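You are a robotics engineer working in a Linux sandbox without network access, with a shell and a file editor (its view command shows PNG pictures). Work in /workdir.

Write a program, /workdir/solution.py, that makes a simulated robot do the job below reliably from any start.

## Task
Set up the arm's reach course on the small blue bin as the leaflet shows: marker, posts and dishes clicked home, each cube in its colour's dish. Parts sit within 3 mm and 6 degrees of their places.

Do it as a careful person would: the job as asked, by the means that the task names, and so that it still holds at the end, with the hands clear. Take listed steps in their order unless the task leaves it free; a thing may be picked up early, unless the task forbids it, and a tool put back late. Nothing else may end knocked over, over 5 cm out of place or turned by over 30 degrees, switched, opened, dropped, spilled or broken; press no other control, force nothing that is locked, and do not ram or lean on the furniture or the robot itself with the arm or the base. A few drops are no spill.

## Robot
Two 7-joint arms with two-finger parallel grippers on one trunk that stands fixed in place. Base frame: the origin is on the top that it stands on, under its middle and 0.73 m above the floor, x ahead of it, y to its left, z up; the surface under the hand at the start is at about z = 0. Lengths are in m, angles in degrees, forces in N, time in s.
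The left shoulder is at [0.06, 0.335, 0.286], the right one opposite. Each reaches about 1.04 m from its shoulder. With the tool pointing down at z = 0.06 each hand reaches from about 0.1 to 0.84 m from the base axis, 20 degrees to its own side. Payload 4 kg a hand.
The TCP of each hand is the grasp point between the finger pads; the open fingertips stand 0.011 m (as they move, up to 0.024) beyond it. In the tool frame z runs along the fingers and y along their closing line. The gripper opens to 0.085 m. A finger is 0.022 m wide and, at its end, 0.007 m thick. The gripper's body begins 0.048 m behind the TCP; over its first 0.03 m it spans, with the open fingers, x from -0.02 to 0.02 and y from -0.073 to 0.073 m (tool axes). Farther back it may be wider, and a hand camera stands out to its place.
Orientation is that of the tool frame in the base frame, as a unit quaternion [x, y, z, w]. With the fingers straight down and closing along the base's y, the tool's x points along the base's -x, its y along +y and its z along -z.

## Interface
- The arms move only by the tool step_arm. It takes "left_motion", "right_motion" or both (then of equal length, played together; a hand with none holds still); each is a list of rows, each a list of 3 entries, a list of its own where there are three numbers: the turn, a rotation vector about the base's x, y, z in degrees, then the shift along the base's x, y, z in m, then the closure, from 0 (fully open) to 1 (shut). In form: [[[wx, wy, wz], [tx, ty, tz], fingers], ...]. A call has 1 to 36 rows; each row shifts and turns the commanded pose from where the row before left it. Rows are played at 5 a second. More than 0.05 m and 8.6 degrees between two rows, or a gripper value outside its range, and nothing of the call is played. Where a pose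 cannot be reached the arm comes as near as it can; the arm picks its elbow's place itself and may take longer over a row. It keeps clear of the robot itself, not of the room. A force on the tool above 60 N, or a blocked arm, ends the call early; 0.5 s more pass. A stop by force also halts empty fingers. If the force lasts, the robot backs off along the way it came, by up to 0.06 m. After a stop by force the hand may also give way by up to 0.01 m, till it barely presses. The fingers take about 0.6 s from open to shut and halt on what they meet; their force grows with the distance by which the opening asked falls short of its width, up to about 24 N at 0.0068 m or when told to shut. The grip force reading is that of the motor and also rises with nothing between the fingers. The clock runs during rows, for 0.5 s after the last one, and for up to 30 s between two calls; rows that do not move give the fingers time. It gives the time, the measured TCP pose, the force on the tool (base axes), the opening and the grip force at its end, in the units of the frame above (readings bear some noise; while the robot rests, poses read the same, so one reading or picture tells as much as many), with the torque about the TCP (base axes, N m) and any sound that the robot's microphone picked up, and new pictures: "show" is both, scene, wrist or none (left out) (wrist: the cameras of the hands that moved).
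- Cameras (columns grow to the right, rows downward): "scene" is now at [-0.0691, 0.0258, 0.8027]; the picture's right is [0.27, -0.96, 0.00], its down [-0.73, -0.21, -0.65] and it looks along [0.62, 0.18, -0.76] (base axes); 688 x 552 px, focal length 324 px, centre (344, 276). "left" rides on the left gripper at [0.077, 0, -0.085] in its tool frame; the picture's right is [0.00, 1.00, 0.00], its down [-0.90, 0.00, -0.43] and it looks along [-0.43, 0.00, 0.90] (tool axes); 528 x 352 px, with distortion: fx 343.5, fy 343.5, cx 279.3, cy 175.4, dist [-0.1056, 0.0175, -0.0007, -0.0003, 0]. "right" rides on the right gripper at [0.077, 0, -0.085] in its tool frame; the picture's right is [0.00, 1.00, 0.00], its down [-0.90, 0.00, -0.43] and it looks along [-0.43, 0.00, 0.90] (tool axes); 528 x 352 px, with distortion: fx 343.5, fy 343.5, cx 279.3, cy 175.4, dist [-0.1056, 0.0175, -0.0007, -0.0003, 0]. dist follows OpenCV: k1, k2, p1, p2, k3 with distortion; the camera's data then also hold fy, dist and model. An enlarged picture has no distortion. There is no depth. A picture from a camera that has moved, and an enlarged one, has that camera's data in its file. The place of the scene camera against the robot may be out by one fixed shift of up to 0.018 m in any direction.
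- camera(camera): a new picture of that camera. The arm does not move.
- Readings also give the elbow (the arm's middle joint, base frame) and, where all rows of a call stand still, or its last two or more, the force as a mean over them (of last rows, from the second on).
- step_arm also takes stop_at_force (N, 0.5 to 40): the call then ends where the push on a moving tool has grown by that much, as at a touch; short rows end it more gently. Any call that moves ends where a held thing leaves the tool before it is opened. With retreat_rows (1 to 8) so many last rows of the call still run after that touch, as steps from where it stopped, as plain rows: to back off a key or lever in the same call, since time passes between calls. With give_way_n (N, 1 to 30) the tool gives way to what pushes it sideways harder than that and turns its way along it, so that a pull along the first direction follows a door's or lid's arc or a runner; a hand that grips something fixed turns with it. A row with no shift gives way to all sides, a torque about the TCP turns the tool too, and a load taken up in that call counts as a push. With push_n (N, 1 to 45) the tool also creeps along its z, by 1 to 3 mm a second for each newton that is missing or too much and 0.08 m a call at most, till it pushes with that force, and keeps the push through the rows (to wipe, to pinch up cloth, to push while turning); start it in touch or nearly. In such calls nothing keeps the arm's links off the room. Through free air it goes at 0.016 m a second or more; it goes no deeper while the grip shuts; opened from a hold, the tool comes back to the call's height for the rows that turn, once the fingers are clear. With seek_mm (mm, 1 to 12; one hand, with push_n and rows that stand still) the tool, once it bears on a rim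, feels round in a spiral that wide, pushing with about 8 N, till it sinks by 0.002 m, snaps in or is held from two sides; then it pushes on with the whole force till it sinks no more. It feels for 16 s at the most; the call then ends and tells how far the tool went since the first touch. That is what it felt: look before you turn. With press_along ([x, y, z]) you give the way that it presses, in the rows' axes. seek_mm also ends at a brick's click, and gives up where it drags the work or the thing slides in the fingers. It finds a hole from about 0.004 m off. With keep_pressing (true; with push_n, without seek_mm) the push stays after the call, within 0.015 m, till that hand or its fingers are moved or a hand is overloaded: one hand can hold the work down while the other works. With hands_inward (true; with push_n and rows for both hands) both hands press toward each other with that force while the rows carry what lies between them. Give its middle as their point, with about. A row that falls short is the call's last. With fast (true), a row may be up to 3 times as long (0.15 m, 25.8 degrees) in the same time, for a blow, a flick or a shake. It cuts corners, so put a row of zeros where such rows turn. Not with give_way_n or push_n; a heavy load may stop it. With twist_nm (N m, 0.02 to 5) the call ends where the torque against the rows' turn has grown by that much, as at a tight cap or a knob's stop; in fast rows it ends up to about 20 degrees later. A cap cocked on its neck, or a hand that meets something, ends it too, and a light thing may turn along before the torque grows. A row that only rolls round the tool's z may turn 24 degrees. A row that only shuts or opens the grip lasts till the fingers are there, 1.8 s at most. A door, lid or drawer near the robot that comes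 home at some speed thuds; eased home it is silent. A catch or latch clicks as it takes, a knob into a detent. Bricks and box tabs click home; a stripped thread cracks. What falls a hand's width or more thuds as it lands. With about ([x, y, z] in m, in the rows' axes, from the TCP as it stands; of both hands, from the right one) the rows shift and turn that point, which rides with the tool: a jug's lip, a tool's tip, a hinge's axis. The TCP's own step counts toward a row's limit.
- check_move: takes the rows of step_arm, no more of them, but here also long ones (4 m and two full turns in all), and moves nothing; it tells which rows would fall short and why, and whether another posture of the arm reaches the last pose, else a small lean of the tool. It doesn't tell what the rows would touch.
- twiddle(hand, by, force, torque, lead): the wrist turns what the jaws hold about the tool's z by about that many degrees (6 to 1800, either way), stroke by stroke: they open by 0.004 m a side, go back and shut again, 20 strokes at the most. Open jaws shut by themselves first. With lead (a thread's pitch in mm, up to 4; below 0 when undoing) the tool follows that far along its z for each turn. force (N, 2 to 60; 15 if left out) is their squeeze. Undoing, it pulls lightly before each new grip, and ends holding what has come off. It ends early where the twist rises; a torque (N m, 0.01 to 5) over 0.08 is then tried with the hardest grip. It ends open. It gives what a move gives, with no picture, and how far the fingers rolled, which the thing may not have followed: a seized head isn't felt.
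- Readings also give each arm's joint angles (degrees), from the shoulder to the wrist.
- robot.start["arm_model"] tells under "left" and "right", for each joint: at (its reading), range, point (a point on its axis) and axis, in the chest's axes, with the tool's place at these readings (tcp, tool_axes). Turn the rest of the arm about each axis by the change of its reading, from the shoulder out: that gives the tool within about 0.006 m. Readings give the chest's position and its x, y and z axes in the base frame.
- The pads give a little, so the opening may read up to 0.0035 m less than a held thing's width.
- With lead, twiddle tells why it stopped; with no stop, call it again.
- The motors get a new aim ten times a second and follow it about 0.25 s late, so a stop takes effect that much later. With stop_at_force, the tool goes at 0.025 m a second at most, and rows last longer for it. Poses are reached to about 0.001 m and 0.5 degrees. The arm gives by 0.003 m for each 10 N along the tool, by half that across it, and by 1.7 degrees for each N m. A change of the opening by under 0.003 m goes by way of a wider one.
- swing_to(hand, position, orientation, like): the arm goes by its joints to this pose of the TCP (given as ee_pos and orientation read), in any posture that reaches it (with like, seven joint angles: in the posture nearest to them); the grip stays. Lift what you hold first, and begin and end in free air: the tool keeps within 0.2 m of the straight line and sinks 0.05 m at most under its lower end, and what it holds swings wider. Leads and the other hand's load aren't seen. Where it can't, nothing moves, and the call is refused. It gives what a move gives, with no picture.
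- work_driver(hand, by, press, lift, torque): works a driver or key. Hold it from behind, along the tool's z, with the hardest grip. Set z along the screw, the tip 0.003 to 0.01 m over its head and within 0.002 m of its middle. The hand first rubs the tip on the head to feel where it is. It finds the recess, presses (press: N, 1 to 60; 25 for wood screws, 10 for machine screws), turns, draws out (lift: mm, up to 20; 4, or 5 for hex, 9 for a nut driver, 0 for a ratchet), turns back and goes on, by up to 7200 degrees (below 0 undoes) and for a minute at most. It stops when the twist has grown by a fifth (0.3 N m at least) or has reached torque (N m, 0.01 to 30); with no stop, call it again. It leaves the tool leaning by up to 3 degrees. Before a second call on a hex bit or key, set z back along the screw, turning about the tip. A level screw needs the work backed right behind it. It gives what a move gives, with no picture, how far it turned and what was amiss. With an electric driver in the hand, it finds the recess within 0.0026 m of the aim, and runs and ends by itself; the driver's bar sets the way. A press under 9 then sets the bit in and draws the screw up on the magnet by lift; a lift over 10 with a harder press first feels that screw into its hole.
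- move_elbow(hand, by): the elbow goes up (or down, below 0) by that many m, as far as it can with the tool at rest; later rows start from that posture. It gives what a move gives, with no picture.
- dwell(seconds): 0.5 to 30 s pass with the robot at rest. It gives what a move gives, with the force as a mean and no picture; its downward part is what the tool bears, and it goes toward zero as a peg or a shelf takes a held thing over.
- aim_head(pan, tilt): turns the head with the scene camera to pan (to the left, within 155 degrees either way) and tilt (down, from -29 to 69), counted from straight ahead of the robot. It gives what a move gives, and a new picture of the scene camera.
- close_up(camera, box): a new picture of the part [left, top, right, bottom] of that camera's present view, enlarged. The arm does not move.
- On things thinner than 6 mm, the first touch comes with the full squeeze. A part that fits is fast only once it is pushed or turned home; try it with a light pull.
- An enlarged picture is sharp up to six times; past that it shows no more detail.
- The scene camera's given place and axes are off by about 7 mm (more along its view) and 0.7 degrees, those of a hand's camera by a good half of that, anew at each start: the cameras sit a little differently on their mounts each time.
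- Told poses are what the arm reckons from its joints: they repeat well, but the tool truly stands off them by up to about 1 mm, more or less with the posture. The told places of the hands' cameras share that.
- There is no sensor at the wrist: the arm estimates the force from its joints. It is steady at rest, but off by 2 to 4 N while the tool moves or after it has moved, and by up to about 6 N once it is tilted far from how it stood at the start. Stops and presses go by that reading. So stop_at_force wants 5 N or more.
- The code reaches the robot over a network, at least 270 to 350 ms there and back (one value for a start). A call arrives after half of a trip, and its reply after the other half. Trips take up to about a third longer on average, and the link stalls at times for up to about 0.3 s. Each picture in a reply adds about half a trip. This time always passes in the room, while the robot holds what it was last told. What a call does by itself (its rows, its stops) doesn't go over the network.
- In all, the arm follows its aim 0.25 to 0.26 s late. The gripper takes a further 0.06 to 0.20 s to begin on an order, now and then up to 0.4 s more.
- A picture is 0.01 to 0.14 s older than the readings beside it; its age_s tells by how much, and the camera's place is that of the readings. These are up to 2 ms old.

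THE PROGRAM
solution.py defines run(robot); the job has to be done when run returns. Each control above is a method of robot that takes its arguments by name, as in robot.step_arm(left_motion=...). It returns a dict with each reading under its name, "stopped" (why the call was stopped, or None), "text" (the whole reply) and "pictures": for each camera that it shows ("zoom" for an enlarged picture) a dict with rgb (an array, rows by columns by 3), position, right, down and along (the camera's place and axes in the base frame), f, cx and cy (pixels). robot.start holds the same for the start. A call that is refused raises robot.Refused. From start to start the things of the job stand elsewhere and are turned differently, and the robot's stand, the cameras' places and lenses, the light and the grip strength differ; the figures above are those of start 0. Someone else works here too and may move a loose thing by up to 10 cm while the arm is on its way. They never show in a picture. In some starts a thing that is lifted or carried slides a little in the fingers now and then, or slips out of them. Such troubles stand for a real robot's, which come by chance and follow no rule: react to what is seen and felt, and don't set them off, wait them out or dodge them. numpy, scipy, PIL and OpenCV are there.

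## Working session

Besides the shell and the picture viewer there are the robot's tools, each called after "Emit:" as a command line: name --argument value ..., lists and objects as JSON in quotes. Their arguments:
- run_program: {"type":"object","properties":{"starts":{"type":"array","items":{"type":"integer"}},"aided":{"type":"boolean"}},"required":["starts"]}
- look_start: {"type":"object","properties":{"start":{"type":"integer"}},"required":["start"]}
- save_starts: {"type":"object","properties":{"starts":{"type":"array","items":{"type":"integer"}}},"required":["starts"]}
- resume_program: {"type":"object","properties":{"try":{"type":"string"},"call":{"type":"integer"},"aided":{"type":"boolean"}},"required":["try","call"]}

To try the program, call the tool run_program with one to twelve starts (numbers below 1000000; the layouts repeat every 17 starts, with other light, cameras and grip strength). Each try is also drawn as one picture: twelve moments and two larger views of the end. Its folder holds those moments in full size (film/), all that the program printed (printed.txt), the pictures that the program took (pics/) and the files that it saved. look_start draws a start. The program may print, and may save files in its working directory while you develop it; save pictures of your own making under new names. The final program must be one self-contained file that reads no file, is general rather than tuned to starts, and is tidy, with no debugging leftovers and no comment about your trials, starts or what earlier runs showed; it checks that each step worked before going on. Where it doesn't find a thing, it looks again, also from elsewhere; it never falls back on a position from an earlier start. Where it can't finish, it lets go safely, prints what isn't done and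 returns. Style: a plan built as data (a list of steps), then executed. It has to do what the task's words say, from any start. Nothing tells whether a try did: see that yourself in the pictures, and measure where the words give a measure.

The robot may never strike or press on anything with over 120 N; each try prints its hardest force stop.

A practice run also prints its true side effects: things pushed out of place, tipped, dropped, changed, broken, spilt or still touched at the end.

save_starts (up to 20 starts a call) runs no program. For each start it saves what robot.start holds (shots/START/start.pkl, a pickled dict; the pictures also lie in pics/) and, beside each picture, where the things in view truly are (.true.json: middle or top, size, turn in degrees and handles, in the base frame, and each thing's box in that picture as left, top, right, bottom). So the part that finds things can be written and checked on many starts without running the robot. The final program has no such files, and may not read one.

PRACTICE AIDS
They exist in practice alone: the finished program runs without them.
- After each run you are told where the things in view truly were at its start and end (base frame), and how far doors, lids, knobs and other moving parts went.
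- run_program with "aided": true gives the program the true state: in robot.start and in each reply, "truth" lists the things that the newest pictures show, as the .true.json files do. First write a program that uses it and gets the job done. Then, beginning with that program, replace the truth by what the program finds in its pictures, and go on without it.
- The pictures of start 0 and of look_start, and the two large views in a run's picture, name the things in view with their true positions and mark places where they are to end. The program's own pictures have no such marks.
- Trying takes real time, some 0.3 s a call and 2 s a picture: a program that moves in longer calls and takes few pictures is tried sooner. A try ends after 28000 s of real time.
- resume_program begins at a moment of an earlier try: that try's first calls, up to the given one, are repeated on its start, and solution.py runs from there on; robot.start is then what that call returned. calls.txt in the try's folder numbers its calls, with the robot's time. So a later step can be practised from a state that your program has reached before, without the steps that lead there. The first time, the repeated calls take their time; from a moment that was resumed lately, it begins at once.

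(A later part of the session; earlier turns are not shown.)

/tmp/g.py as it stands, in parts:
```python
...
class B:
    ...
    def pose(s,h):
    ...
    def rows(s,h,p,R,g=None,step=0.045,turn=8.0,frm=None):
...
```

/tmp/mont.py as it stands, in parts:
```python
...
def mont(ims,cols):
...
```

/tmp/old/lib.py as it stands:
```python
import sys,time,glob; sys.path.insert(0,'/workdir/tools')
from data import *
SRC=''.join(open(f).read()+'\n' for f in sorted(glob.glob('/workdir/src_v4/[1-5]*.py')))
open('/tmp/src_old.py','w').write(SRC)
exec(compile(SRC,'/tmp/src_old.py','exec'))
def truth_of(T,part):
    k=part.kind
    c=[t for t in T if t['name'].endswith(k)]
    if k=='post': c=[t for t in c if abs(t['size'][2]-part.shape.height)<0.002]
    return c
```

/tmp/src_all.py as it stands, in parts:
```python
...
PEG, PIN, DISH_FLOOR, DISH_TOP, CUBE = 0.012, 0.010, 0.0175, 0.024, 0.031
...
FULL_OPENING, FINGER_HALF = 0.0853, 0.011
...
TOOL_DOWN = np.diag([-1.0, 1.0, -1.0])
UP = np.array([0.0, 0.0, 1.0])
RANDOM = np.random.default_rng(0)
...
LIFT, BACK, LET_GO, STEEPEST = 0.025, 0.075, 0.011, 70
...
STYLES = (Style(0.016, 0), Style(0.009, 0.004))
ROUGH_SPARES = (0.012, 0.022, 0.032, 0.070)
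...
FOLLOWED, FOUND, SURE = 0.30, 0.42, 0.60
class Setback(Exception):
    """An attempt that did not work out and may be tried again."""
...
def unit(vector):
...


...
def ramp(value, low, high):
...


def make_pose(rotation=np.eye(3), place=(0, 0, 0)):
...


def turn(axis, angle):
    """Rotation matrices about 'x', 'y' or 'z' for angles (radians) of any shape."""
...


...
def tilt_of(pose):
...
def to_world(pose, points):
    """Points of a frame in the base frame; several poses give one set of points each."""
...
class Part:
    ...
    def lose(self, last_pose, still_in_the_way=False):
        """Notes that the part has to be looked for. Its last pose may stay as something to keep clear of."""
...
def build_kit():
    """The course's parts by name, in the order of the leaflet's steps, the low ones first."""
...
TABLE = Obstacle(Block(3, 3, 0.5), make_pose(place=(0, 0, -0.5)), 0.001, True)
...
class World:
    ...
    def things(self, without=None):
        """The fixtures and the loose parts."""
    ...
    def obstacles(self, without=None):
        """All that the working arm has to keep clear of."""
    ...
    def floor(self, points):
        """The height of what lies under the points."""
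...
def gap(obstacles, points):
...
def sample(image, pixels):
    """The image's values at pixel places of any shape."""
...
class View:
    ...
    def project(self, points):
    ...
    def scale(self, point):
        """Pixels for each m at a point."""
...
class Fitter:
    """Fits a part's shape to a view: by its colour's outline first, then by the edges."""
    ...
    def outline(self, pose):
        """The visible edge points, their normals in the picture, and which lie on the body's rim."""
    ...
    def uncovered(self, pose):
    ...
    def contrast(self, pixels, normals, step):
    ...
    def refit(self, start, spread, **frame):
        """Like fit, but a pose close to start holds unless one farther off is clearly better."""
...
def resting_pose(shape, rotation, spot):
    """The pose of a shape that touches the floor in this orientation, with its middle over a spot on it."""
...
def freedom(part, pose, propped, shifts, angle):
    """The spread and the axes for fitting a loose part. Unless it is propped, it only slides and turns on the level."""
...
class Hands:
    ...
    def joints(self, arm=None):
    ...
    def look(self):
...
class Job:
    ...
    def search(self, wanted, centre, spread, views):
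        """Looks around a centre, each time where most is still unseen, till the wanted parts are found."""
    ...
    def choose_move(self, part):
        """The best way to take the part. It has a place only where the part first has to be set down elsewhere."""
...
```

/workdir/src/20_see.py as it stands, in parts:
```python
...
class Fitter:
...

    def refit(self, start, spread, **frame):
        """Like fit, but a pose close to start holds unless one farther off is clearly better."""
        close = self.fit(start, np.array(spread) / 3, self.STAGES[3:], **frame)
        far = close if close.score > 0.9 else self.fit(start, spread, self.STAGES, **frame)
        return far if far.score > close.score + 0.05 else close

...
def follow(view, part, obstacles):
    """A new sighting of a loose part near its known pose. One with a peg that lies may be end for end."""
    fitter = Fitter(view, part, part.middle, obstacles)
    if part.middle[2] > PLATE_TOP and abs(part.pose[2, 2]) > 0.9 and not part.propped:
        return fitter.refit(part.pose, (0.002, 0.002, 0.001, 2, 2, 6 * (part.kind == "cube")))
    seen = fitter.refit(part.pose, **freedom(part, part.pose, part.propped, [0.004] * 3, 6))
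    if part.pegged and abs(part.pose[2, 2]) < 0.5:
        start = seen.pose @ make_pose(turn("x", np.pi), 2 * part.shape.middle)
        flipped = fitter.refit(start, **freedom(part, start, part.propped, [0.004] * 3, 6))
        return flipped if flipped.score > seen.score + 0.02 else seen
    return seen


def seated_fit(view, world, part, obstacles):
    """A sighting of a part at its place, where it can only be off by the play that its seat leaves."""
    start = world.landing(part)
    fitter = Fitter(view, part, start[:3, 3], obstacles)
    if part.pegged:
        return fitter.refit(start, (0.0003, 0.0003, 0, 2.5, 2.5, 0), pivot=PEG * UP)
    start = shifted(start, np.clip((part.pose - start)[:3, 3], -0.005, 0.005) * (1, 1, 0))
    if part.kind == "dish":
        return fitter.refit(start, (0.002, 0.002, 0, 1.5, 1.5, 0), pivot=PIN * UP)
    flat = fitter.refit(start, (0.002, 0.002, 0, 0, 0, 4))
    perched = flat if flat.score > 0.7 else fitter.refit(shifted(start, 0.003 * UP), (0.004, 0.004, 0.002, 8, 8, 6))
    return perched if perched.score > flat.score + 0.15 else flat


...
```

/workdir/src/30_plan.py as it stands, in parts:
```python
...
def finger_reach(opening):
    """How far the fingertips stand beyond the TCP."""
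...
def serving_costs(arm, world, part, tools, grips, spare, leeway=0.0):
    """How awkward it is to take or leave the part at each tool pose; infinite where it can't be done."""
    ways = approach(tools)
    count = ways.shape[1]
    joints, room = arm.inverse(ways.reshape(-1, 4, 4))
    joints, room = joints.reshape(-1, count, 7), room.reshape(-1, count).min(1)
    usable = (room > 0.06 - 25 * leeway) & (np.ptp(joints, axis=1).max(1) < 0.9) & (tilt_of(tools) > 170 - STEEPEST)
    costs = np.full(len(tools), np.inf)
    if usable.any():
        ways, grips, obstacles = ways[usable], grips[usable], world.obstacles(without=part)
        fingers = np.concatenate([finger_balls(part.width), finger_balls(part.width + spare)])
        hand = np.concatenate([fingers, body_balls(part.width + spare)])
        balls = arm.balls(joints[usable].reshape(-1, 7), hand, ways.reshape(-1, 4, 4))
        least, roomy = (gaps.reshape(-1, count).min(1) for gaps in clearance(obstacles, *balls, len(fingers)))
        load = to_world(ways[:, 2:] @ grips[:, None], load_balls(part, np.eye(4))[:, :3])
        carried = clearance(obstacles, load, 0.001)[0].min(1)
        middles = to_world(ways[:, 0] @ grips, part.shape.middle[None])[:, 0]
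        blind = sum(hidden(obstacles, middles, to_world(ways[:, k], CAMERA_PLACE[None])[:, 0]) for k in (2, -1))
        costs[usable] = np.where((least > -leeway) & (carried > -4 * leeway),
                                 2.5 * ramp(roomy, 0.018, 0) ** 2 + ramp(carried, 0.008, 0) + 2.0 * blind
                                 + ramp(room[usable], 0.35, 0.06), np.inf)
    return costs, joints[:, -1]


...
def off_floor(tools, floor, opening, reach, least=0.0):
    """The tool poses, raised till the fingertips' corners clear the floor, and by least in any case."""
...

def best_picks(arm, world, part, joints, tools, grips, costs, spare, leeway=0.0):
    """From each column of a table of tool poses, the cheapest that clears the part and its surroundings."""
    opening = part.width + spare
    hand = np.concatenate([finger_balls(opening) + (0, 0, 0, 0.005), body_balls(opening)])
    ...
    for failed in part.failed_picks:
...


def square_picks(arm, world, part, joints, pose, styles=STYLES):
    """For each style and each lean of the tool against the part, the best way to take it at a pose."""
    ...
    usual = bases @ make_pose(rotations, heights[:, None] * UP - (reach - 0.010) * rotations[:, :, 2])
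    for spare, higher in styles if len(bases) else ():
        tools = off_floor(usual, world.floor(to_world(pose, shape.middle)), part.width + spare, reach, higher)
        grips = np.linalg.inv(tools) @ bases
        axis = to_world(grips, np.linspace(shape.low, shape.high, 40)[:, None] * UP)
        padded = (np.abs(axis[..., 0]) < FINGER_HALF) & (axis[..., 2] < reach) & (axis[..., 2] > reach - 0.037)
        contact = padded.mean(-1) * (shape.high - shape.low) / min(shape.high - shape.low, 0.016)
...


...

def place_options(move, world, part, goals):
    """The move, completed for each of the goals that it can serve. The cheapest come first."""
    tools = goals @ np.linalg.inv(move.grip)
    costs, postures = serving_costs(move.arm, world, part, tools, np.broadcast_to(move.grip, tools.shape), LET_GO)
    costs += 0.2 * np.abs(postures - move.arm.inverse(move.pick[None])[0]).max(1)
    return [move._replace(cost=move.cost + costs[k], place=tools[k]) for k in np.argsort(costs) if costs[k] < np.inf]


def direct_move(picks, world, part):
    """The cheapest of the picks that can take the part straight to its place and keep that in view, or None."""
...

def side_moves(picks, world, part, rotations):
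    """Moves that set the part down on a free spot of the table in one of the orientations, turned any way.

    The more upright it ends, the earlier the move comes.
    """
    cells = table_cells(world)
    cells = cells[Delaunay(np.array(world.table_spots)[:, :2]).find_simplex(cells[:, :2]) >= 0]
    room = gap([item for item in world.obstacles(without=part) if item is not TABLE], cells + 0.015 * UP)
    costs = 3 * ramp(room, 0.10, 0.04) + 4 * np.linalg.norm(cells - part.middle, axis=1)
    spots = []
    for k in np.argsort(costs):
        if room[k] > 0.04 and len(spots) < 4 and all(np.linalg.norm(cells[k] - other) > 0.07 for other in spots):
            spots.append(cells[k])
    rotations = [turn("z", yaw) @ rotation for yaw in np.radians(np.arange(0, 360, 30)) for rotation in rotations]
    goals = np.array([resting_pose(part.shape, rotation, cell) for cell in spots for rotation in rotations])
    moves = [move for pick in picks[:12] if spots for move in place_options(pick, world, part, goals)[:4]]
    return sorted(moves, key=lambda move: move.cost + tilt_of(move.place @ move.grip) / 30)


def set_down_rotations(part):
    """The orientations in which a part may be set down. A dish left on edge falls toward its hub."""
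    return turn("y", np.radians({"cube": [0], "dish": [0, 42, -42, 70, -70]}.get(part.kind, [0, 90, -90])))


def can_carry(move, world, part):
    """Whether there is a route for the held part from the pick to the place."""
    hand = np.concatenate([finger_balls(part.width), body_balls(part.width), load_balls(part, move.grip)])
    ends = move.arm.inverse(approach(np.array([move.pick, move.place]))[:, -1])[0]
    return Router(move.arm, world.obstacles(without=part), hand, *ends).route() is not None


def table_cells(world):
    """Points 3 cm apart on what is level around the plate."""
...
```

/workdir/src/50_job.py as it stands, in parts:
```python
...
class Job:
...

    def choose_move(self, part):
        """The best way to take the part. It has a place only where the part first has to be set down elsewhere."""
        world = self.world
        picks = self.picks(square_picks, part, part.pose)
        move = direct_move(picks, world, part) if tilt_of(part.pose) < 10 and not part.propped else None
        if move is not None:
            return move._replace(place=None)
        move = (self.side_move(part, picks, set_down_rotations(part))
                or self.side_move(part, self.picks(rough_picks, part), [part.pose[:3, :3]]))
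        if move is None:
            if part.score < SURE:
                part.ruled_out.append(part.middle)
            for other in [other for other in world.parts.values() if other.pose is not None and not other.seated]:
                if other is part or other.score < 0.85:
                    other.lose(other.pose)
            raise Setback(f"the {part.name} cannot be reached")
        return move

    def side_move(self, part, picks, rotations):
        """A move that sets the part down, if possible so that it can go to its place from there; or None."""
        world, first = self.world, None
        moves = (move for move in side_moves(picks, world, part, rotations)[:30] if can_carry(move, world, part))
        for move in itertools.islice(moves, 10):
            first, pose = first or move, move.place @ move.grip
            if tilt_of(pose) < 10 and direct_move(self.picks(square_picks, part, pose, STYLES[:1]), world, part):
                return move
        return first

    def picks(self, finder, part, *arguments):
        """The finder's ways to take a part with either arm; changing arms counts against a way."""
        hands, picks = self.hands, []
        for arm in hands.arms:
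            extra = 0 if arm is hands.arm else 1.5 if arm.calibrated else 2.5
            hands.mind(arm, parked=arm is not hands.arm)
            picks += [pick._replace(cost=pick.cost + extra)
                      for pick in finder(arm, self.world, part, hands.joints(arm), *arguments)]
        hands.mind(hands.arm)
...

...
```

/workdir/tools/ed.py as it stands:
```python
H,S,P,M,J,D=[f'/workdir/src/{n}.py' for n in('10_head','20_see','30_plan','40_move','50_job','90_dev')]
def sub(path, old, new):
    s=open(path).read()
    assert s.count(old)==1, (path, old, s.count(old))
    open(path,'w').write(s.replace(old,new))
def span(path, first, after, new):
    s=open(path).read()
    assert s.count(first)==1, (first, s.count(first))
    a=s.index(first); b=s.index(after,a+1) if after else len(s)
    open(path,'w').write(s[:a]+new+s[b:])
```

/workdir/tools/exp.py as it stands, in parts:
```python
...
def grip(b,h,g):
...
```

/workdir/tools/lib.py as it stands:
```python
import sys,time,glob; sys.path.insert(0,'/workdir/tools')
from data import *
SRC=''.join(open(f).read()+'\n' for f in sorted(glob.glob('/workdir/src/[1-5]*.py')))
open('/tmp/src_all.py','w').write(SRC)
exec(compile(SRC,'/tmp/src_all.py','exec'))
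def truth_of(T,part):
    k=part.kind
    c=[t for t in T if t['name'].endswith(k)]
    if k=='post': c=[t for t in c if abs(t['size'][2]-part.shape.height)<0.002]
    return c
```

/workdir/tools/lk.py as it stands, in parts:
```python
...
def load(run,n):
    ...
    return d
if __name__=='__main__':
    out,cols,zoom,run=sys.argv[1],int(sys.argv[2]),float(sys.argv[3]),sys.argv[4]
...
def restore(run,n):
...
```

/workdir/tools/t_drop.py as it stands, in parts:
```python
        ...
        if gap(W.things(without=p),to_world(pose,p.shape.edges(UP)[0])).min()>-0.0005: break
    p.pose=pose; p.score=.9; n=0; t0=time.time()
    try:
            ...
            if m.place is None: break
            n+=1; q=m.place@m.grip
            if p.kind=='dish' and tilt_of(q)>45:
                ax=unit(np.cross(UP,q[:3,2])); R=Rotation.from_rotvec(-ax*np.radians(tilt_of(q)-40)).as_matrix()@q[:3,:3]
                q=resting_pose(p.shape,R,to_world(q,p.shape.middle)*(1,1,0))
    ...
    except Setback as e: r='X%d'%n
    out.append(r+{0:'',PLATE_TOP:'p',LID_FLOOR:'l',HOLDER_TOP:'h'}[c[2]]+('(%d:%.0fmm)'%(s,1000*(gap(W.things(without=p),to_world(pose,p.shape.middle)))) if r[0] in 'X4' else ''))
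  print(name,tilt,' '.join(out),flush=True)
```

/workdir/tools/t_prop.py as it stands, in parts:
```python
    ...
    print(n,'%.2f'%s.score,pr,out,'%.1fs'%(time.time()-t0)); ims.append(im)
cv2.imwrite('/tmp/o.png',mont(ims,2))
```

```bash
cd /workdir && export OMP_NUM_THREADS=1 && cat > /tmp/fl.py <<'EOF'
import sys,re; sys.path.insert(0,'/workdir/tools')
from lk import *
for run in ('013_start31','013_start42','011_start44'):
    L=open(f'/workdir/runs/{run}/log.txt').read().split('\n'); name=None
    for i,l in enumerate(L):
        if '== put in the' in l: name=l.split('put in the ')[1].split(' #')[0]
        if ' aim ' in l and ('tilt90' in l) and 'look' in L[i-1]:
            n=int(re.search(r'look(\d+)',L[i-1]).group(1)); J,d=restore(run,n); W=J.world; p=W.parts[name]
            if p.pose is None or abs(p.pose[2,2])>.5: continue
            f=Fitter(d['view'],p,p.middle,W.things(without=p)); a=f.refit(p.pose,**freedom(p,p.pose,False,[.004]*3,6))
            st=a.pose@make_pose(turn('x',np.pi),2*p.shape.middle); b=f.refit(st,**freedom(p,st,False,[.004]*3,6))
            T=truth_of(d['truth'],p); e=lambda s:min(np.linalg.norm(to_world(s.pose,[0,0,p.shape.height/2])-t['centre']) for t in T)*1000
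            print(run,n,name,'as is %.2f e%.1f  flipped %.2f e%.1f'%(a.score,e(a),b.score,e(b)))
EOF
python3 /tmp/fl.py
```

```text
013_start31 14 start marker as is 0.72 e11.4  flipped 0.80 e0.6
013_start31 15 start marker as is 0.72 e11.6  flipped 0.92 e0.2
013_start31 22 start marker as is 0.80 e0.9  flipped 0.81 e11.3
013_start31 23 start marker as is 0.76 e1.6  flipped 0.77 e10.6
013_start31 28 yellow post as is 0.74 e1.5  flipped 0.77 e3.1
013_start31 30 yellow post as is 0.70 e1.3  flipped 0.65 e1.6
013_start31 31 yellow post as is 0.79 e1.6  flipped 0.68 e1.5
013_start31 39 yellow post as is 0.49 e3.4  flipped 0.73 e1.9
013_start31 40 yellow post as is 0.67 e0.9  flipped 0.75 e1.8
013_start31 41 yellow post as is 0.75 e0.8  flipped 0.68 e1.7
013_start31 49 yellow post as is 0.68 e0.5  flipped 0.72 e2.2
013_start31 50 yellow post as is 0.71 e0.6  flipped 0.72 e1.9
013_start31 54 yellow post as is 0.74 e0.7  flipped 0.77 e2.1
013_start31 55 yellow post as is 0.70 e0.8  flipped 0.71 e1.8
013_start31 56 yellow post as is 0.76 e0.7  flipped 0.69 e1.9
013_start31 62 yellow post as is 0.33 e11.1  flipped 0.72 e1.4
013_start31 63 yellow post as is 0.66 e1.0  flipped 0.66 e1.7
013_start31 64 yellow post as is 0.69 e1.1  flipped 0.77 e1.6
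011_start44 9 start marker as is 0.77 e4.6  flipped 0.83 e7.1
011_start44 10 start marker as is 0.58 e6.3  flipped 0.59 e5.8
```

```bash
cd /workdir && export OMP_NUM_THREADS=1 && cat > tools/crops.py <<'EOF'
"""crops.py run name half n... : crops around a part's believed pose"""
import sys; sys.path.insert(0,'/workdir/tools')
from lk import *
def crop_at(d,pt,half,size=300,pose=None,p=None):
    v=d['view']; c=v.project(pt); r=half*v.scale(pt); k=size/(2*r)
    A=np.array([[k,0,size/2-k*c[0]],[0,k,size/2-k*c[1]]]); im=cv2.warpAffine(d['pic']['rgb'][...,::-1].copy(),A,(size,size),flags=cv2.INTER_CUBIC)
    if pose is not None:
        for x in v.project(to_world(pose,Fitter(v,p,pt).outline(pose).points)): cv2.circle(im,tuple(np.int32((A@[*x,1]).round())),0,(255,0,0),-1)
    return im
if __name__=='__main__':
    run=sys.argv[1]; K=build_kit(); ims=[]
    for a in sys.argv[2:]:
        if '_' in a: run=a; continue
        if not a.isdigit(): name=a; continue
        d=load(run,a); p=K[name]; pose=d['parts'][name][0]; im=crop_at(d,to_world(pose,p.shape.middle),0.6*p.shape.height+0.012)
        cv2.putText(im,a,(3,14),0,0.5,(0,0,255),1); ims.append(im)
    cv2.imwrite('/tmp/o.png',mont(ims,4))
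EOF
python3 tools/crops.py 013_start31 'start marker' 14 15 22 23 'yellow post' 30 31 40 41 55 56 63 64
```

```text
(no output)
```

View /tmp/o.png

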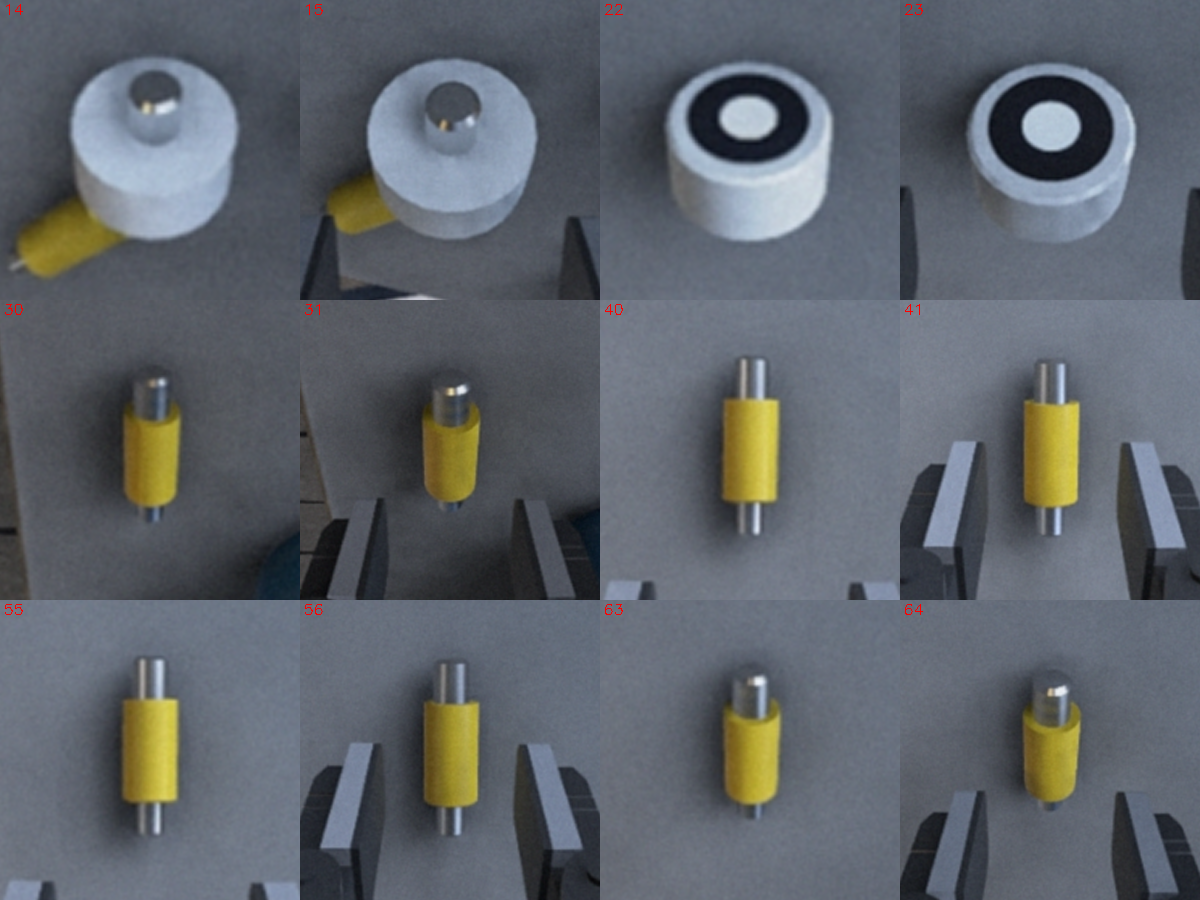

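```bash
cd /workdir && export OMP_NUM_THREADS=1 && cat > /tmp/fl2.py <<'EOF'
import sys,re; sys.path.insert(0,'/workdir/tools')
from lk import *
run='013_start31'; rows=[]
for n in (28,30,31,39,40,41,49,50,54,55,56,62,63,64):
    J,d=restore(run,n); W=J.world; p=W.parts['yellow post']; v=d['view']
    f=Fitter(v,p,p.middle,W.things(without=p)); p.pose=f.refit(p.pose,**freedom(p,p.pose,False,[.004]*3,6)).pose
    across=unit(np.cross(p.pose[:3,2],p.middle-v.eye)); sh=p.shape; out=[]
    s=np.arange(sh.low-0.018,sh.high+0.018,0.0002); t=np.linspace(-.012,.012,121)
    strip=sample(v.rgb,v.project(to_world(p.pose,s[:,None]*UP)[:,None]+t[:,None]*across))
    for end,o in ((sh.low,-1),(sh.high,1)):
        spine=to_world(p.pose,(end+o*np.linspace(0.003,0.009,7))[:,None]*UP)
        prof=np.log(sample(v.rgb,v.project(spine[:,None]+np.linspace(-.008,.008,81)[:,None]*across)).mean((0,2)))
        sl=np.abs(np.gradient(prof))*5
        out.append([np.sqrt(sl[40-w-4:40-w+5]*sl[40+w-4:40+w+5]).max() for w in (20,25,27)])
    print(n,'%.1fpx/mm'%(v.scale(p.middle)/1000),'obl %.0f'%np.degrees(np.arcsin(p.pose[:3,2]@unit(v.eye-p.middle))),np.round(out,2).tolist())
    im=np.uint8(np.clip(strip[...,::-1]*1.3,0,255)).copy(); cv2.putText(im,str(n),(3,14),0,0.5,(0,0,255),1); rows.append(im)
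cv2.imwrite('/tmp/o.png',mont(rows,7))
EOF
python3 /tmp/fl2.py
```

```text
28 1.6px/mm obl 28 [[0.15000000596046448, 0.10999999940395355, 0.09000000357627869], [0.20000000298023224, 0.05999999865889549, 0.09000000357627869]]
30 1.6px/mm obl -37 [[0.36000001430511475, 0.18000000715255737, 0.17000000178813934], [0.10999999940395355, 0.10000000149011612, 0.05000000074505806]]
31 2.4px/mm obl -46 [[0.4399999976158142, 0.1899999976158142, 0.10999999940395355], [0.03999999910593033, 0.029999999329447746, 0.029999999329447746]]
39 1.5px/mm obl 1 [[0.3499999940395355, 0.11999999731779099, 0.07999999821186066], [0.10999999940395355, 0.03999999910593033, 0.03999999910593033]]
40 1.5px/mm obl -2 [[0.4000000059604645, 0.20999999344348907, 0.12999999523162842], [0.23999999463558197, 0.07999999821186066, 0.03999999910593033]]
41 2.2px/mm obl -12 [[0.27000001072883606, 0.07000000029802322, 0.05000000074505806], [0.2800000011920929, 0.03999999910593033, 0.03999999910593033]]
49 1.5px/mm obl -2 [[0.5099999904632568, 0.3199999928474426, 0.1899999976158142], [0.23000000417232513, 0.05999999865889549, 0.05000000074505806]]
50 2.2px/mm obl -12 [[0.6000000238418579, 0.3100000023841858, 0.20000000298023224], [0.17000000178813934, 0.07000000029802322, 0.03999999910593033]]
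54 1.5px/mm obl 2 [[0.3499999940395355, 0.12999999523162842, 0.10999999940395355], [0.2800000011920929, 0.03999999910593033, 0.05999999865889549]]
55 1.5px/mm obl -2 [[0.3499999940395355, 0.09000000357627869, 0.05999999865889549], [0.27000001072883606, 0.05999999865889549, 0.03999999910593033]]
56 2.2px/mm obl -12 [[0.25, 0.1599999964237213, 0.10000000149011612], [0.2800000011920929, 0.11999999731779099, 0.05999999865889549]]
62 1.5px/mm obl 2 [[0.07000000029802322, 0.05000000074505806, 0.03999999910593033], [0.019999999552965164, 0.019999999552965164, 0.009999999776482582]]
63 1.6px/mm obl 38 [[0.07000000029802322, 0.05000000074505806, 0.05000000074505806], [0.3700000047683716, 0.2800000011920929, 0.11999999731779099]]
64 2.3px/mm obl 47 [[0.05999999865889549, 0.07000000029802322, 0.03999999910593033], [0.41999998688697815, 0.1899999976158142, 0.14000000059604645]]
```

View /tmp/o.png

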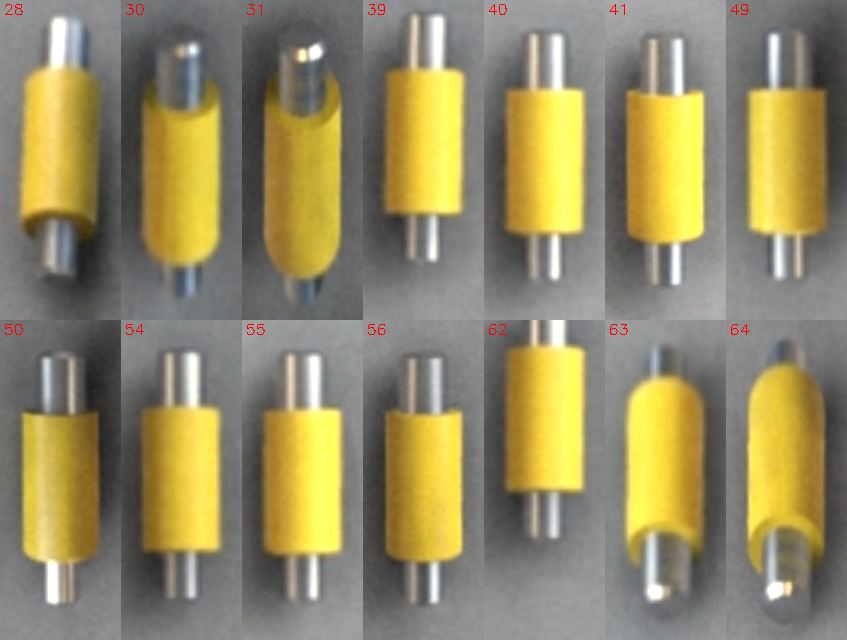

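```bash
cd /workdir && export OMP_NUM_THREADS=1 && cat > /tmp/fl3.py <<'EOF'
import sys,re; sys.path.insert(0,'/workdir/tools')
from lk import *
def ev(f,pose,step):
    o=f.uncovered(pose); k=o.points[:,2]<PEG-0.002
    if k.sum()<3: return 0
    c=f.contrast(f.view.project(to_world(pose,o.points[k])),o.normals[k],step)
    return np.mean(c/(c+0.15))
def ev2(f,pose):
    v=f.view; p=f.part; across=unit(np.cross(pose[:3,2],p.middle-v.eye))
    def rough(zs):
        prof=np.log(sample(v.rgb,v.project(to_world(pose,np.array(zs)[:,None]*UP)[:,None]+np.linspace(-.005,.005,21)[:,None]*across)).mean((0,2)))
        return np.abs(np.diff(prof,2)).mean()
    return rough([0.0004,0.0008,0.0012])/(rough([0.004,0.006,0.008])+0.02)
for run,name,ns in (('013_start31','yellow post',(28,30,31,39,40,41,49,50,54,55,56,63,64)),('013_start31','start marker',(14,15,22,23)),('011_start44','start marker',(9,10))):
  for n in ns:
    J,d=restore(run,n); W=J.world; p=W.parts[name]; v=d['view']
    f=Fitter(v,p,p.middle,W.things(without=p)); a=p.pose=f.refit(p.pose,**freedom(p,p.pose,False,[.004]*3,6)).pose
    b=a@make_pose(turn('x',np.pi),2*p.shape.middle)
    print(name,n,'obl %.0f'%np.degrees(np.arcsin(p.pose[:3,2]@unit(v.eye-p.middle))),'%.2f %.2f | %.2f %.2f'%(ev(f,a,1),ev(f,b,1),ev2(f,a),ev2(f,b)))
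EOF
python3 /tmp/fl3.py
```

```text
yellow post 28 obl 28 0.44 0.31 | 0.99 0.30
yellow post 30 obl -37 0.34 0.27 | 0.22 1.55
yellow post 31 obl -46 0.34 0.21 | 0.21 3.14
yellow post 39 obl 1 0.37 0.17 | 1.01 0.12
yellow post 40 obl -2 0.26 0.20 | 0.51 0.05
yellow post 41 obl -12 0.30 0.16 | 0.18 0.22
yellow post 49 obl -2 0.36 0.17 | 0.49 0.05
yellow post 50 obl -12 0.35 0.13 | 0.18 0.19
yellow post 54 obl 2 0.28 0.21 | 0.60 0.10
yellow post 55 obl -2 0.28 0.18 | 0.46 0.08
yellow post 56 obl -12 0.31 0.14 | 0.18 0.12
yellow post 63 obl 38 0.27 0.37 | 1.04 0.14
yellow post 64 obl 47 0.14 0.28 | 1.39 0.18
start marker 14 obl 57 0.00 0.47 | 0.26 0.46
start marker 15 obl 66 0.00 0.46 | 0.36 0.48
start marker 22 obl 49 0.00 0.57 | 0.26 0.88
start marker 23 obl 60 0.00 0.44 | 0.38 0.72
start marker 9 obl 58 0.00 0.49 | 0.24 0.33
start marker 10 obl 66 0.00 0.31 | 1.50 1.97
```

```bash
cd /workdir && export OMP_NUM_THREADS=1 && python3 - <<'EOF'
import sys; sys.path.insert(0,'/workdir/tools')
from ed import *
span(S,'    if part.pegged and abs(part.pose[2, 2]) < 0.5:','def seated_fit','''    if part.pegged and abs(part.pose[2, 2]) < 0.5:
        flipped = seen.pose @ make_pose(turn("x", np.pi), 2 * part.shape.middle)
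        if fitter.end_marks(flipped) > fitter.end_marks(seen.pose) + 0.02:
            return seen._replace(pose=flipped)
    return seen


''')
sub(S,'''    def refit(self, start''','''    def end_marks(self, pose):
        """How clearly the edges show that tell a pegged part's ends apart: its peg and the rings on its top."""
        points, normals, _ = self.uncovered(pose)
        telling = (np.hypot(*points.T[:2]) < self.part.shape.radius - 0.001) & (points[:, 2] <= self.part.shape.high)
        if not telling.any():
            return 0.0
        contrast = self.contrast(self.view.project(to_world(pose, points[telling])), normals[telling], 1)
        return (contrast / (contrast + 0.15)).sum() / (telling.sum() + 3)

    def refit(self, start''')
EOF
sed -i "s/'%.2f %.2f | %.2f %.2f'%(ev(f,a,1),ev(f,b,1),ev2(f,a),ev2(f,b))/'%.2f %.2f'%(f.end_marks(a),f.end_marks(b))/" /tmp/fl3.py; python3 /tmp/fl3.py; (python3 tools/t_drop.py 1 "[('pink post',90),('green cube',0),('start marker',47)]" 14 > /tmp/a.txt 2>&1 &) ; timeout 500 python3 tools/t_drop.py 2 "[('green dish',180),('orange dish',42),('yellow post',90)]" 14; cat /tmp/a.txt
```

```text
yellow post 28 obl 28 0.37 0.28
yellow post 30 obl -37 0.31 0.23
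yellow post 31 obl -46 0.30 0.17
yellow post 39 obl 1 0.32 0.15
yellow post 40 obl -2 0.23 0.18
yellow post 41 obl -12 0.26 0.14
yellow post 49 obl -2 0.31 0.15
yellow post 50 obl -12 0.31 0.11
yellow post 54 obl 2 0.24 0.18
yellow post 55 obl -2 0.24 0.16
yellow post 56 obl -12 0.28 0.12
yellow post 63 obl 38 0.23 0.33
yellow post 64 obl 47 0.12 0.25
start marker 14 obl 57 0.28 0.41
start marker 15 obl 66 0.21 0.41
start marker 22 obl 49 0.75 0.51
start marker 23 obl 60 0.55 0.39
start marker 9 obl 58 0.68 0.43
start marker 10 obl 66 0.42 0.28
green dish 180 X0(14:33mm) 4(4:51mm) 2p 3p X0(8:32mm) 3 3 4(14:67mm) 3 X0(5:30mm) 2 3 X0(16:17mm) 2
orange dish 42 4(7:56mm) 2p 2p X0p(10:-6mm) 2p 4(3:97mm) 4p(3:21mm) 4(8:77mm) 4p(9:21mm) 2 1 2 4(11:37mm) 1
yellow post 90 2 4h(16:8mm) 3 1p 4(16:59mm) 1p 4p(8:8mm) 1p 4(2:31mm) 2p 4(14:33mm) 3 1 1p
pink post 90 X0p(8:-0mm) 1 X0p(16:8mm) 1 4p(0:8mm) 4(2:43mm) 4(5:25mm) 4(8:53mm) 4(15:46mm) 4(2:69mm) 2p 4(14:19mm) 4p(1:8mm) 3h
green cube 0 0p 1 X0p(13:-5mm) 0 0 0 0 0 0 0 0 0 0 1p
start marker 47 4(1:30mm) 1 1 1h 1 1p 1 1p 1 1p 1p 1 1p 1
```

```bash
cd /workdir && export OMP_NUM_THREADS=1 && python3 - <<'EOF'
s=open('tools/t_drop.py').read()
s=s.replace("            n+=1; q=m.place@m.grip\n","            n+=1; q=m.place@m.grip; seq.append('%s a%.0f t%.0f>%.0f %.0f>%.0f c%.1f'%(m.arm.side[0],np.degrees(np.arctan2(m.grip[0,2],-m.grip[2,2])),180-tilt_of(m.pick),180-tilt_of(m.place),tilt_of(p.pose),tilt_of(q),m.cost))\n").replace("p.pose=pose; p.score=.9;","seq=[]; p.pose=pose; p.score=.9;").replace("    out.append(r+","    if len(sys.argv)>4: print('   ',s,c.round(2),r,' | '.join(seq),'%.0fs'%(time.time()-t0),flush=True)\n    out.append(r+").replace("tilt_of(q)-40","tilt_of(q)-42")
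open('tools/t_drop.py','w').write(s)
EOF
(python3 tools/t_drop.py 1 "[('pink post',90)]" 9 v > /tmp/a.txt 2>&1 &) ; timeout 500 python3 tools/t_drop.py 2 "[('green dish',180),('orange dish',42)]" 8 v; cat /tmp/a.txt
```

```text
    14 [0.55 0.43 0.  ] X0  1s
    4 [0.62 0.41 0.  ] 4 l a-120 t60>50 180>70 c11.0 | l a-30 t12>12 42>42 c1.3 | l a20 t22>22 42>42 c0.7 | l a-30 t12>30 42>0 c2.0 28s
    15 [0.59 0.3  0.13] 2 l a120 t60>50 180>70 c9.3 | l a0 t42>0 42>0 c1.5 6s
    16 [0.48 0.34 0.13] 3 l a-176 t4>4 180>180 c7.0 | l a-120 t60>50 180>70 c11.1 | l a40 t2>40 42>0 c2.1 5s
    8 [0.63 0.36 0.  ] X0  1s
    11 [0.68 0.46 0.  ] 3 l a171 t9>9 180>180 c4.2 | l a177 t3>3 180>180 c4.1 | l a-20 t22>20 42>0 c1.8 5s
    5 [0.64 0.49 0.  ] 3 l a-179 t2>2 180>180 c4.5 | l a-120 t60>50 180>70 c11.0 | l a10 t32>10 42>0 c1.6 9s
    14 [0.49 0.42 0.  ] 4 l a169 t11>11 180>180 c6.1 | l a-120 t60>50 180>70 c11.1 | l a20 t22>22 42>42 c0.9 | l a20 t22>22 42>42 c0.9 11s
green dish 180 X0(14:33mm) 4(4:51mm) 2p 3p X0(8:32mm) 3 3 4(14:67mm)
    0 [0.79 0.27 0.  ] 2 l a-31 t17>17 42>42 c5.5 | l a-20 t22>20 42>0 c0.9 7s
    5 [0.74 0.47 0.  ] 1 l a20 t22>20 42>0 c0.8 1s
    4 [0.76 0.28 0.  ] 1 l a20 t23>20 42>0 c2.9 1s
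    10 [0.52 0.29 0.13] 4 l a27 t15>15 42>42 c7.6 | l a30 t12>12 42>42 c0.5 | l a30 t12>12 42>42 c0.5 | l a30 t12>12 42>42 c0.5 12s
    13 [0.74 0.39 0.  ] 2 l a30 t12>12 42>42 c1.5 | l a10 t32>10 42>0 c1.2 2s
    16 [0.67 0.39 0.  ] 4 l a40 t10>2 42>42 c4.4 | l a20 t22>22 42>42 c0.5 | l a20 t22>22 42>42 c0.5 | l a20 t22>22 42>42 c0.5 3s
    12 [0.72 0.36 0.  ] 2 l a-50 t8>8 42>42 c1.6 | l a-20 t22>20 42>0 c1.1 3s
    7 [0.58 0.29 0.13] 2 l a-60 t18>18 42>42 c4.5 | l a-30 t12>30 42>0 c1.9 3s
orange dish 42 2 1 1 4p(10:21mm) 2 4(16:33mm) 2 2p
    8 [0.54 0.23 0.13] X0  1s
    8 [0.45 0.17 0.  ] 1 r a-50 t40>50 90>0 c8.2 2s
    16 [0.54 0.34 0.13] X0  1s
    2 [0.44 0.17 0.  ] 1 l a-30 t60>30 90>0 c4.2 2s
    0 [0.54 0.28 0.13] 4 l a80 t10>10 90>90 c2.9 | l a70 t20>20 90>90 c2.3 | l a70 t20>20 90>90 c2.3 | l a70 t20>20 90>90 c2.3 3s
    2 [0.51 0.12 0.  ] 4 l a42 t47>47 90>90 c10.5 | l a70 t20>20 90>90 c2.1 | l a70 t20>20 90>90 c2.2 | l a70 t20>20 90>90 c2.2 4s
    5 [0.43 0.22 0.  ] 4 l a-58 t31>31 90>90 c13.7 | l a70 t20>20 90>90 c2.2 | l a70 t20>20 90>90 c2.3 | l a-30 t60>30 90>0 c4.7 4s
    8 [0.43 0.12 0.  ] 4 l a90 t0>0 90>90 c3.4 | l a70 t20>20 90>90 c2.2 | l a70 t20>20 90>90 c2.2 | l a70 t20>20 90>90 c2.3 3s
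    15 [0.48 0.15 0.  ] 4 l a-120 t30>30 90>90 c9.2 | l a70 t20>20 90>90 c2.2 | l a70 t20>20 90>90 c2.2 | l a70 t20>20 90>90 c2.2 3s
pink post 90 X0p(8:-0mm) 1 X0p(16:8mm) 1 4p(0:8mm) 4(2:43mm) 4(5:25mm) 4(8:53mm) 4(15:46mm)
```

```bash
cd /workdir && export OMP_NUM_THREADS=1 && python3 - <<'EOF'
import sys; sys.path.insert(0,'/workdir/tools')
from ed import *
sub(P,'''def best_picks(''','''def contact(shape, grips, reach):
    """How much of a part's body lies between the pads, as a share of what makes a full grip."""
    x, _, z = np.moveaxis(to_world(grips, np.linspace(shape.low, shape.high, 40)[:, None] * UP), -1, 0)
    padded = (np.abs(x) < FINGER_HALF) & (z < reach) & (z > reach - 0.037)
    return padded.mean(-1) * (shape.high - shape.low) / min(shape.high - shape.low, 0.016)


def best_picks(''')
span(P,'''        axis = to_world(grips, np.linspace(shape.low, shape.high, 40)[:, None] * UP)
        padded''','def place_options(','''        held = contact(shape, grips, reach)
        costs = 2 * ramp(held, 1, 0.5) + 8 * np.abs(bases[..., 2, 1]) + 1.2 * (leans - 0.1) ** 2 + 200 * higher
        yield from best_picks(arm, world, part, joints, tools, grips, np.where(held > 0.5, costs, np.inf), spare)


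def rough_picks(arm, world, part, joints, pose):
    """Ways to get the part's middle between the fingers, however it is turned against them."""
    shape, reach, middle = part.shape, finger_reach(part.width), to_world(pose, part.shape.middle)
    for spare in (spare for spare in ROUGH_SPARES if part.width + spare <= FULL_OPENING):
        yaws, leans, rolls, offsets = RANDOM.uniform(-1, 1, (4, 250, 12)) * np.c_[[np.pi, 1.05, 0.4, 0.008]][..., None]
        rotations = turn("z", yaws) @ TOOL_DOWN @ turn("y", leans) @ turn("x", rolls)
        places = middle + offsets[..., None] * rotations[..., 0] - (reach - 0.004) * rotations[..., 2]
        tools = off_floor(make_pose(rotations, places), world.floor(middle), part.width + spare, reach)
        grips = np.linalg.inv(tools) @ pose
        held = contact(shape, grips, reach)
        costs = 3 * ramp(held, 1, 0.3) + 3 * np.abs(rolls) + 100 * np.abs(offsets) + 3 * np.abs(grips[..., 1, 2])
        costs = np.where(held > 0.3, costs + 60 * spare, np.inf)
        yield from best_picks(arm, world, part, joints, tools, grips, costs, spare, leeway=0.001)


''')
sub(P,'''    tools = goals @ np.linalg.inv(move.grip)
    costs, postures''','''    tools = goals @ np.linalg.inv(move.grip)
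    tools = tools[tilt_of(tools) > 179 - STEEPEST]
    if not len(tools):
        return []
    costs, postures''')
sub(P," & (tilt_of(tools) > 170 - STEEPEST)","")
span(P,'def side_moves(','def can_carry(','''def side_moves(picks, world, part, rotations):
    """Moves that set the part down on a free spot of the table in one of the orientations, turned any way.

    The more upright it ends, the earlier the move comes.
    """
    if not picks:
        return []
    cells = table_cells(world)
    cells = cells[Delaunay(np.array(world.table_spots)[:, :2]).find_simplex(cells[:, :2]) >= 0]
    room = gap([item for item in world.obstacles(without=part) if item is not TABLE], cells + 0.015 * UP)
    costs = 3 * ramp(room, 0.10, 0.04) + 4 * np.linalg.norm(cells - picks[0].pick[:3, 3], axis=1)
    spots = []
    for k in np.argsort(costs):
        if room[k] > 0.04 and len(spots) < 4 and all(np.linalg.norm(cells[k] - other) > 0.07 for other in spots):
            spots.append(cells[k])
    rotations = [turn("z", yaw) @ rotation for yaw in np.radians(np.arange(0, 360, 30)) for rotation in rotations]
    goals = np.reshape([resting_pose(part.shape, rotation, cell) for cell in spots for rotation in rotations], (-1, 4, 4))
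    moves = [move for pick in picks[:36] for move in place_options(pick, world, part, goals)[:3]]
    return sorted(moves, key=lambda move: move.cost + tilt_of(move.place @ move.grip) / 12)


def set_down_rotations(part, most=180):
    """The orientations, tilted by less than most, in which a part may be set down. A dish on edge falls on its hub."""
    tilts = {"cube": [0], "dish": [0, 42, -42, 75, -75, 90, -90]}.get(part.kind, [0, 90, -90])
    return turn("y", np.radians([tilt for tilt in tilts if abs(tilt) < max(most, 1)]))


''')
span(J,'    def choose_move(','    def picks(','''    def choose_move(self, part):
        """The best way to take the part. It has a place only where the part first has to be set down elsewhere."""
        move = self.onward_move(part, part.pose, part.propped)
        move = move or self.clearing_move(part, square_picks) or self.clearing_move(part, rough_picks)
        if move is None:
            if part.score < SURE:
                part.ruled_out.append(part.middle)
            for other in [other for other in self.world.parts.values() if other.pose is not None and not other.seated]:
                if other is part or other.score < 0.85:
                    other.lose(other.pose)
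            raise Setback(f"the {part.name} cannot be reached")
        return move

    def onward_move(self, part, pose, propped=False):
        """The move that takes an upright part from a pose to its place, or sets another more upright; or None."""
        world, picks = self.world, self.picks(square_picks, part, pose)
        if tilt_of(pose) < 10 and not propped:
            move = direct_move(picks, world, part)
            return move and move._replace(place=None)
        moves = side_moves(picks, world, part, set_down_rotations(part, tilt_of(pose) - 25))
        return next((move for move in moves[:6] if can_carry(move, world, part)), None)

    def clearing_move(self, part, finder):
        """A move that sets the part down elsewhere as it is, if possible where it can be taken onward; or None."""
        moves = side_moves(self.picks(finder, part, part.pose), self.world, part, [part.pose[:3, :3]])
        first = None
        for move in (move for move in moves[:24:2] if can_carry(move, self.world, part)):
            if self.onward_move(part, move.place @ move.grip):
                return move
            first = first or move
        return first

''')
sub(J,"def picks(self, finder, part, *arguments):","def picks(self, finder, part, pose):")
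sub(J,"hands.joints(arm), *arguments)]","hands.joints(arm), pose)]")
sub(P,"joints, pose, styles=STYLES):","joints, pose):")
sub(P,"in styles if len(bases)","in STYLES if len(bases)")
EOF
(python3 tools/t_drop.py 1 "[('pink post',90),('yellow post',90)]" 9 v > /tmp/a.txt 2>&1 &) ; timeout 550 python3 tools/t_drop.py 2 "[('green dish',180),('orange dish',42)]" 9 v; cat /tmp/a.txt
```

```text
    14 [0.55 0.43 0.  ] 2 l a150 t30>60 180>90 c12.4 | l a10 t32>10 42>0 c0.9 4s
    4 [0.62 0.41 0.  ] 2 l a-130 t50>40 180>90 c9.6 | l a-30 t12>30 42>0 c1.5 3s
    15 [0.59 0.3  0.13] 2 l a110 t70>35 180>75 c9.8 | l a10 t32>10 42>0 c1.0 4s
    16 [0.48 0.34 0.13] 3 l a170 t10>10 180>180 c5.8 | l a140 t40>50 180>90 c9.5 | l a10 t32>10 42>0 c0.9 9s
    8 [0.63 0.36 0.  ] 3 l a156 t24>24 180>180 c7.1 | l a140 t40>50 180>90 c10.0 | l a60 t18>60 42>0 c4.8 5s
    11 [0.68 0.46 0.  ] 2 l a140 t40>65 180>75 c11.1 | l a-40 t2>40 42>0 c2.4 3s
    5 [0.64 0.49 0.  ] 2 l a140 t40>50 180>90 c9.2 | l a-30 t12>30 42>0 c1.4 3s
    14 [0.49 0.42 0.  ] 2 l a140 t40>50 180>90 c9.5 | l a20 t22>20 42>0 c0.9 4s
    0 [0.57 0.44 0.  ] 2 l a150 t30>60 180>90 c12.8 | l a10 t32>10 42>0 c0.9 4s
green dish 180 2 2 2p 3p 3 2 2 2 2
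    5 [0.74 0.47 0.  ] 1 l a20 t22>20 42>0 c0.8 1s
    4 [0.76 0.28 0.  ] 1 l a20 t23>20 42>0 c3.0 1s
    10 [0.52 0.29 0.13] 2 l a35 t1>1 42>42 c4.7 | l a30 t12>30 42>0 c0.8 13s
    13 [0.74 0.39 0.  ] 1 l a30 t12>30 42>0 c1.6 1s
    16 [0.67 0.39 0.  ] 1 l a40 t10>40 42>0 c5.2 1s
    12 [0.72 0.36 0.  ] 1 l a-40 t2>40 42>0 c2.0 2s
    7 [0.58 0.29 0.13] 1 l a60 t18>60 42>0 c5.0 1s
    7 [0.77 0.25 0.  ] 1 l a50 t13>50 42>0 c3.0 1s
    5 [0.71 0.47 0.  ] 1 l a-20 t22>20 42>0 c1.0 1s
orange dish 42 1 1 2p 1 1 1 1p 1 1
    8 [0.54 0.23 0.13] X0  3s
    8 [0.45 0.17 0.  ] 1 r a50 t40>50 90>0 c7.7 2s
    16 [0.54 0.34 0.13] X0  2s
    2 [0.44 0.17 0.  ] 1 l a60 t30>60 90>0 c3.3 2s
    0 [0.54 0.28 0.13] 2 l a-80 t10>10 90>90 c3.9 | l a60 t30>60 90>0 c3.2 2s
    2 [0.51 0.12 0.  ] 2 l a52 t39>39 90>90 c6.1 | l a70 t20>70 90>0 c2.8 6s
    5 [0.43 0.22 0.  ] 2 l a50 t43>43 90>90 c9.3 | l a70 t20>70 90>0 c3.1 7s
    8 [0.43 0.12 0.  ] 2 l a-90 t0>0 90>90 c5.0 | l a70 t20>70 90>0 c2.8 2s
    15 [0.48 0.15 0.  ] 2 l a-120 t30>30 90>90 c9.2 | l a60 t30>60 90>0 c3.3 2s
pink post 90 X0p(8:-0mm) 1 X0p(16:8mm) 1 2p 2 2 2 2
    2 [0.54 0.05 0.  ] 1 l a50 t40>50 90>0 c3.2 2s
    4 [0.49 0.07 0.  ] 2 l a79 t9>9 90>90 c6.3 | l a60 t30>60 90>0 c4.0 7s
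    4 [ 0.45 -0.    0.  ] 2 l a-100 t10>10 90>90 c4.8 | l a50 t40>50 90>0 c3.1 3s
    9 [0.36 0.11 0.  ] 1 l a50 t40>50 90>0 c3.4 1s
    6 [0.39 0.24 0.  ] 2 l a-87 t15>15 90>90 c6.6 | l a50 t40>50 90>0 c3.7 6s
    5 [0.64 0.14 0.13] 2 l a-90 t0>0 90>90 c5.0 | l a70 t20>70 90>0 c5.2 2s
    10 [0.54 0.12 0.  ] X0  4s
    3 [ 0.15 -0.05  0.  ] 2 l a68 t22>22 90>90 c5.3 | l a70 t20>70 90>0 c4.4 5s
    5 [0.55 0.05 0.  ] 1 l a50 t40>50 90>0 c3.5 1s
yellow post 90 1 2 2 1 2 2p X0(10:18mm) 2 1
```

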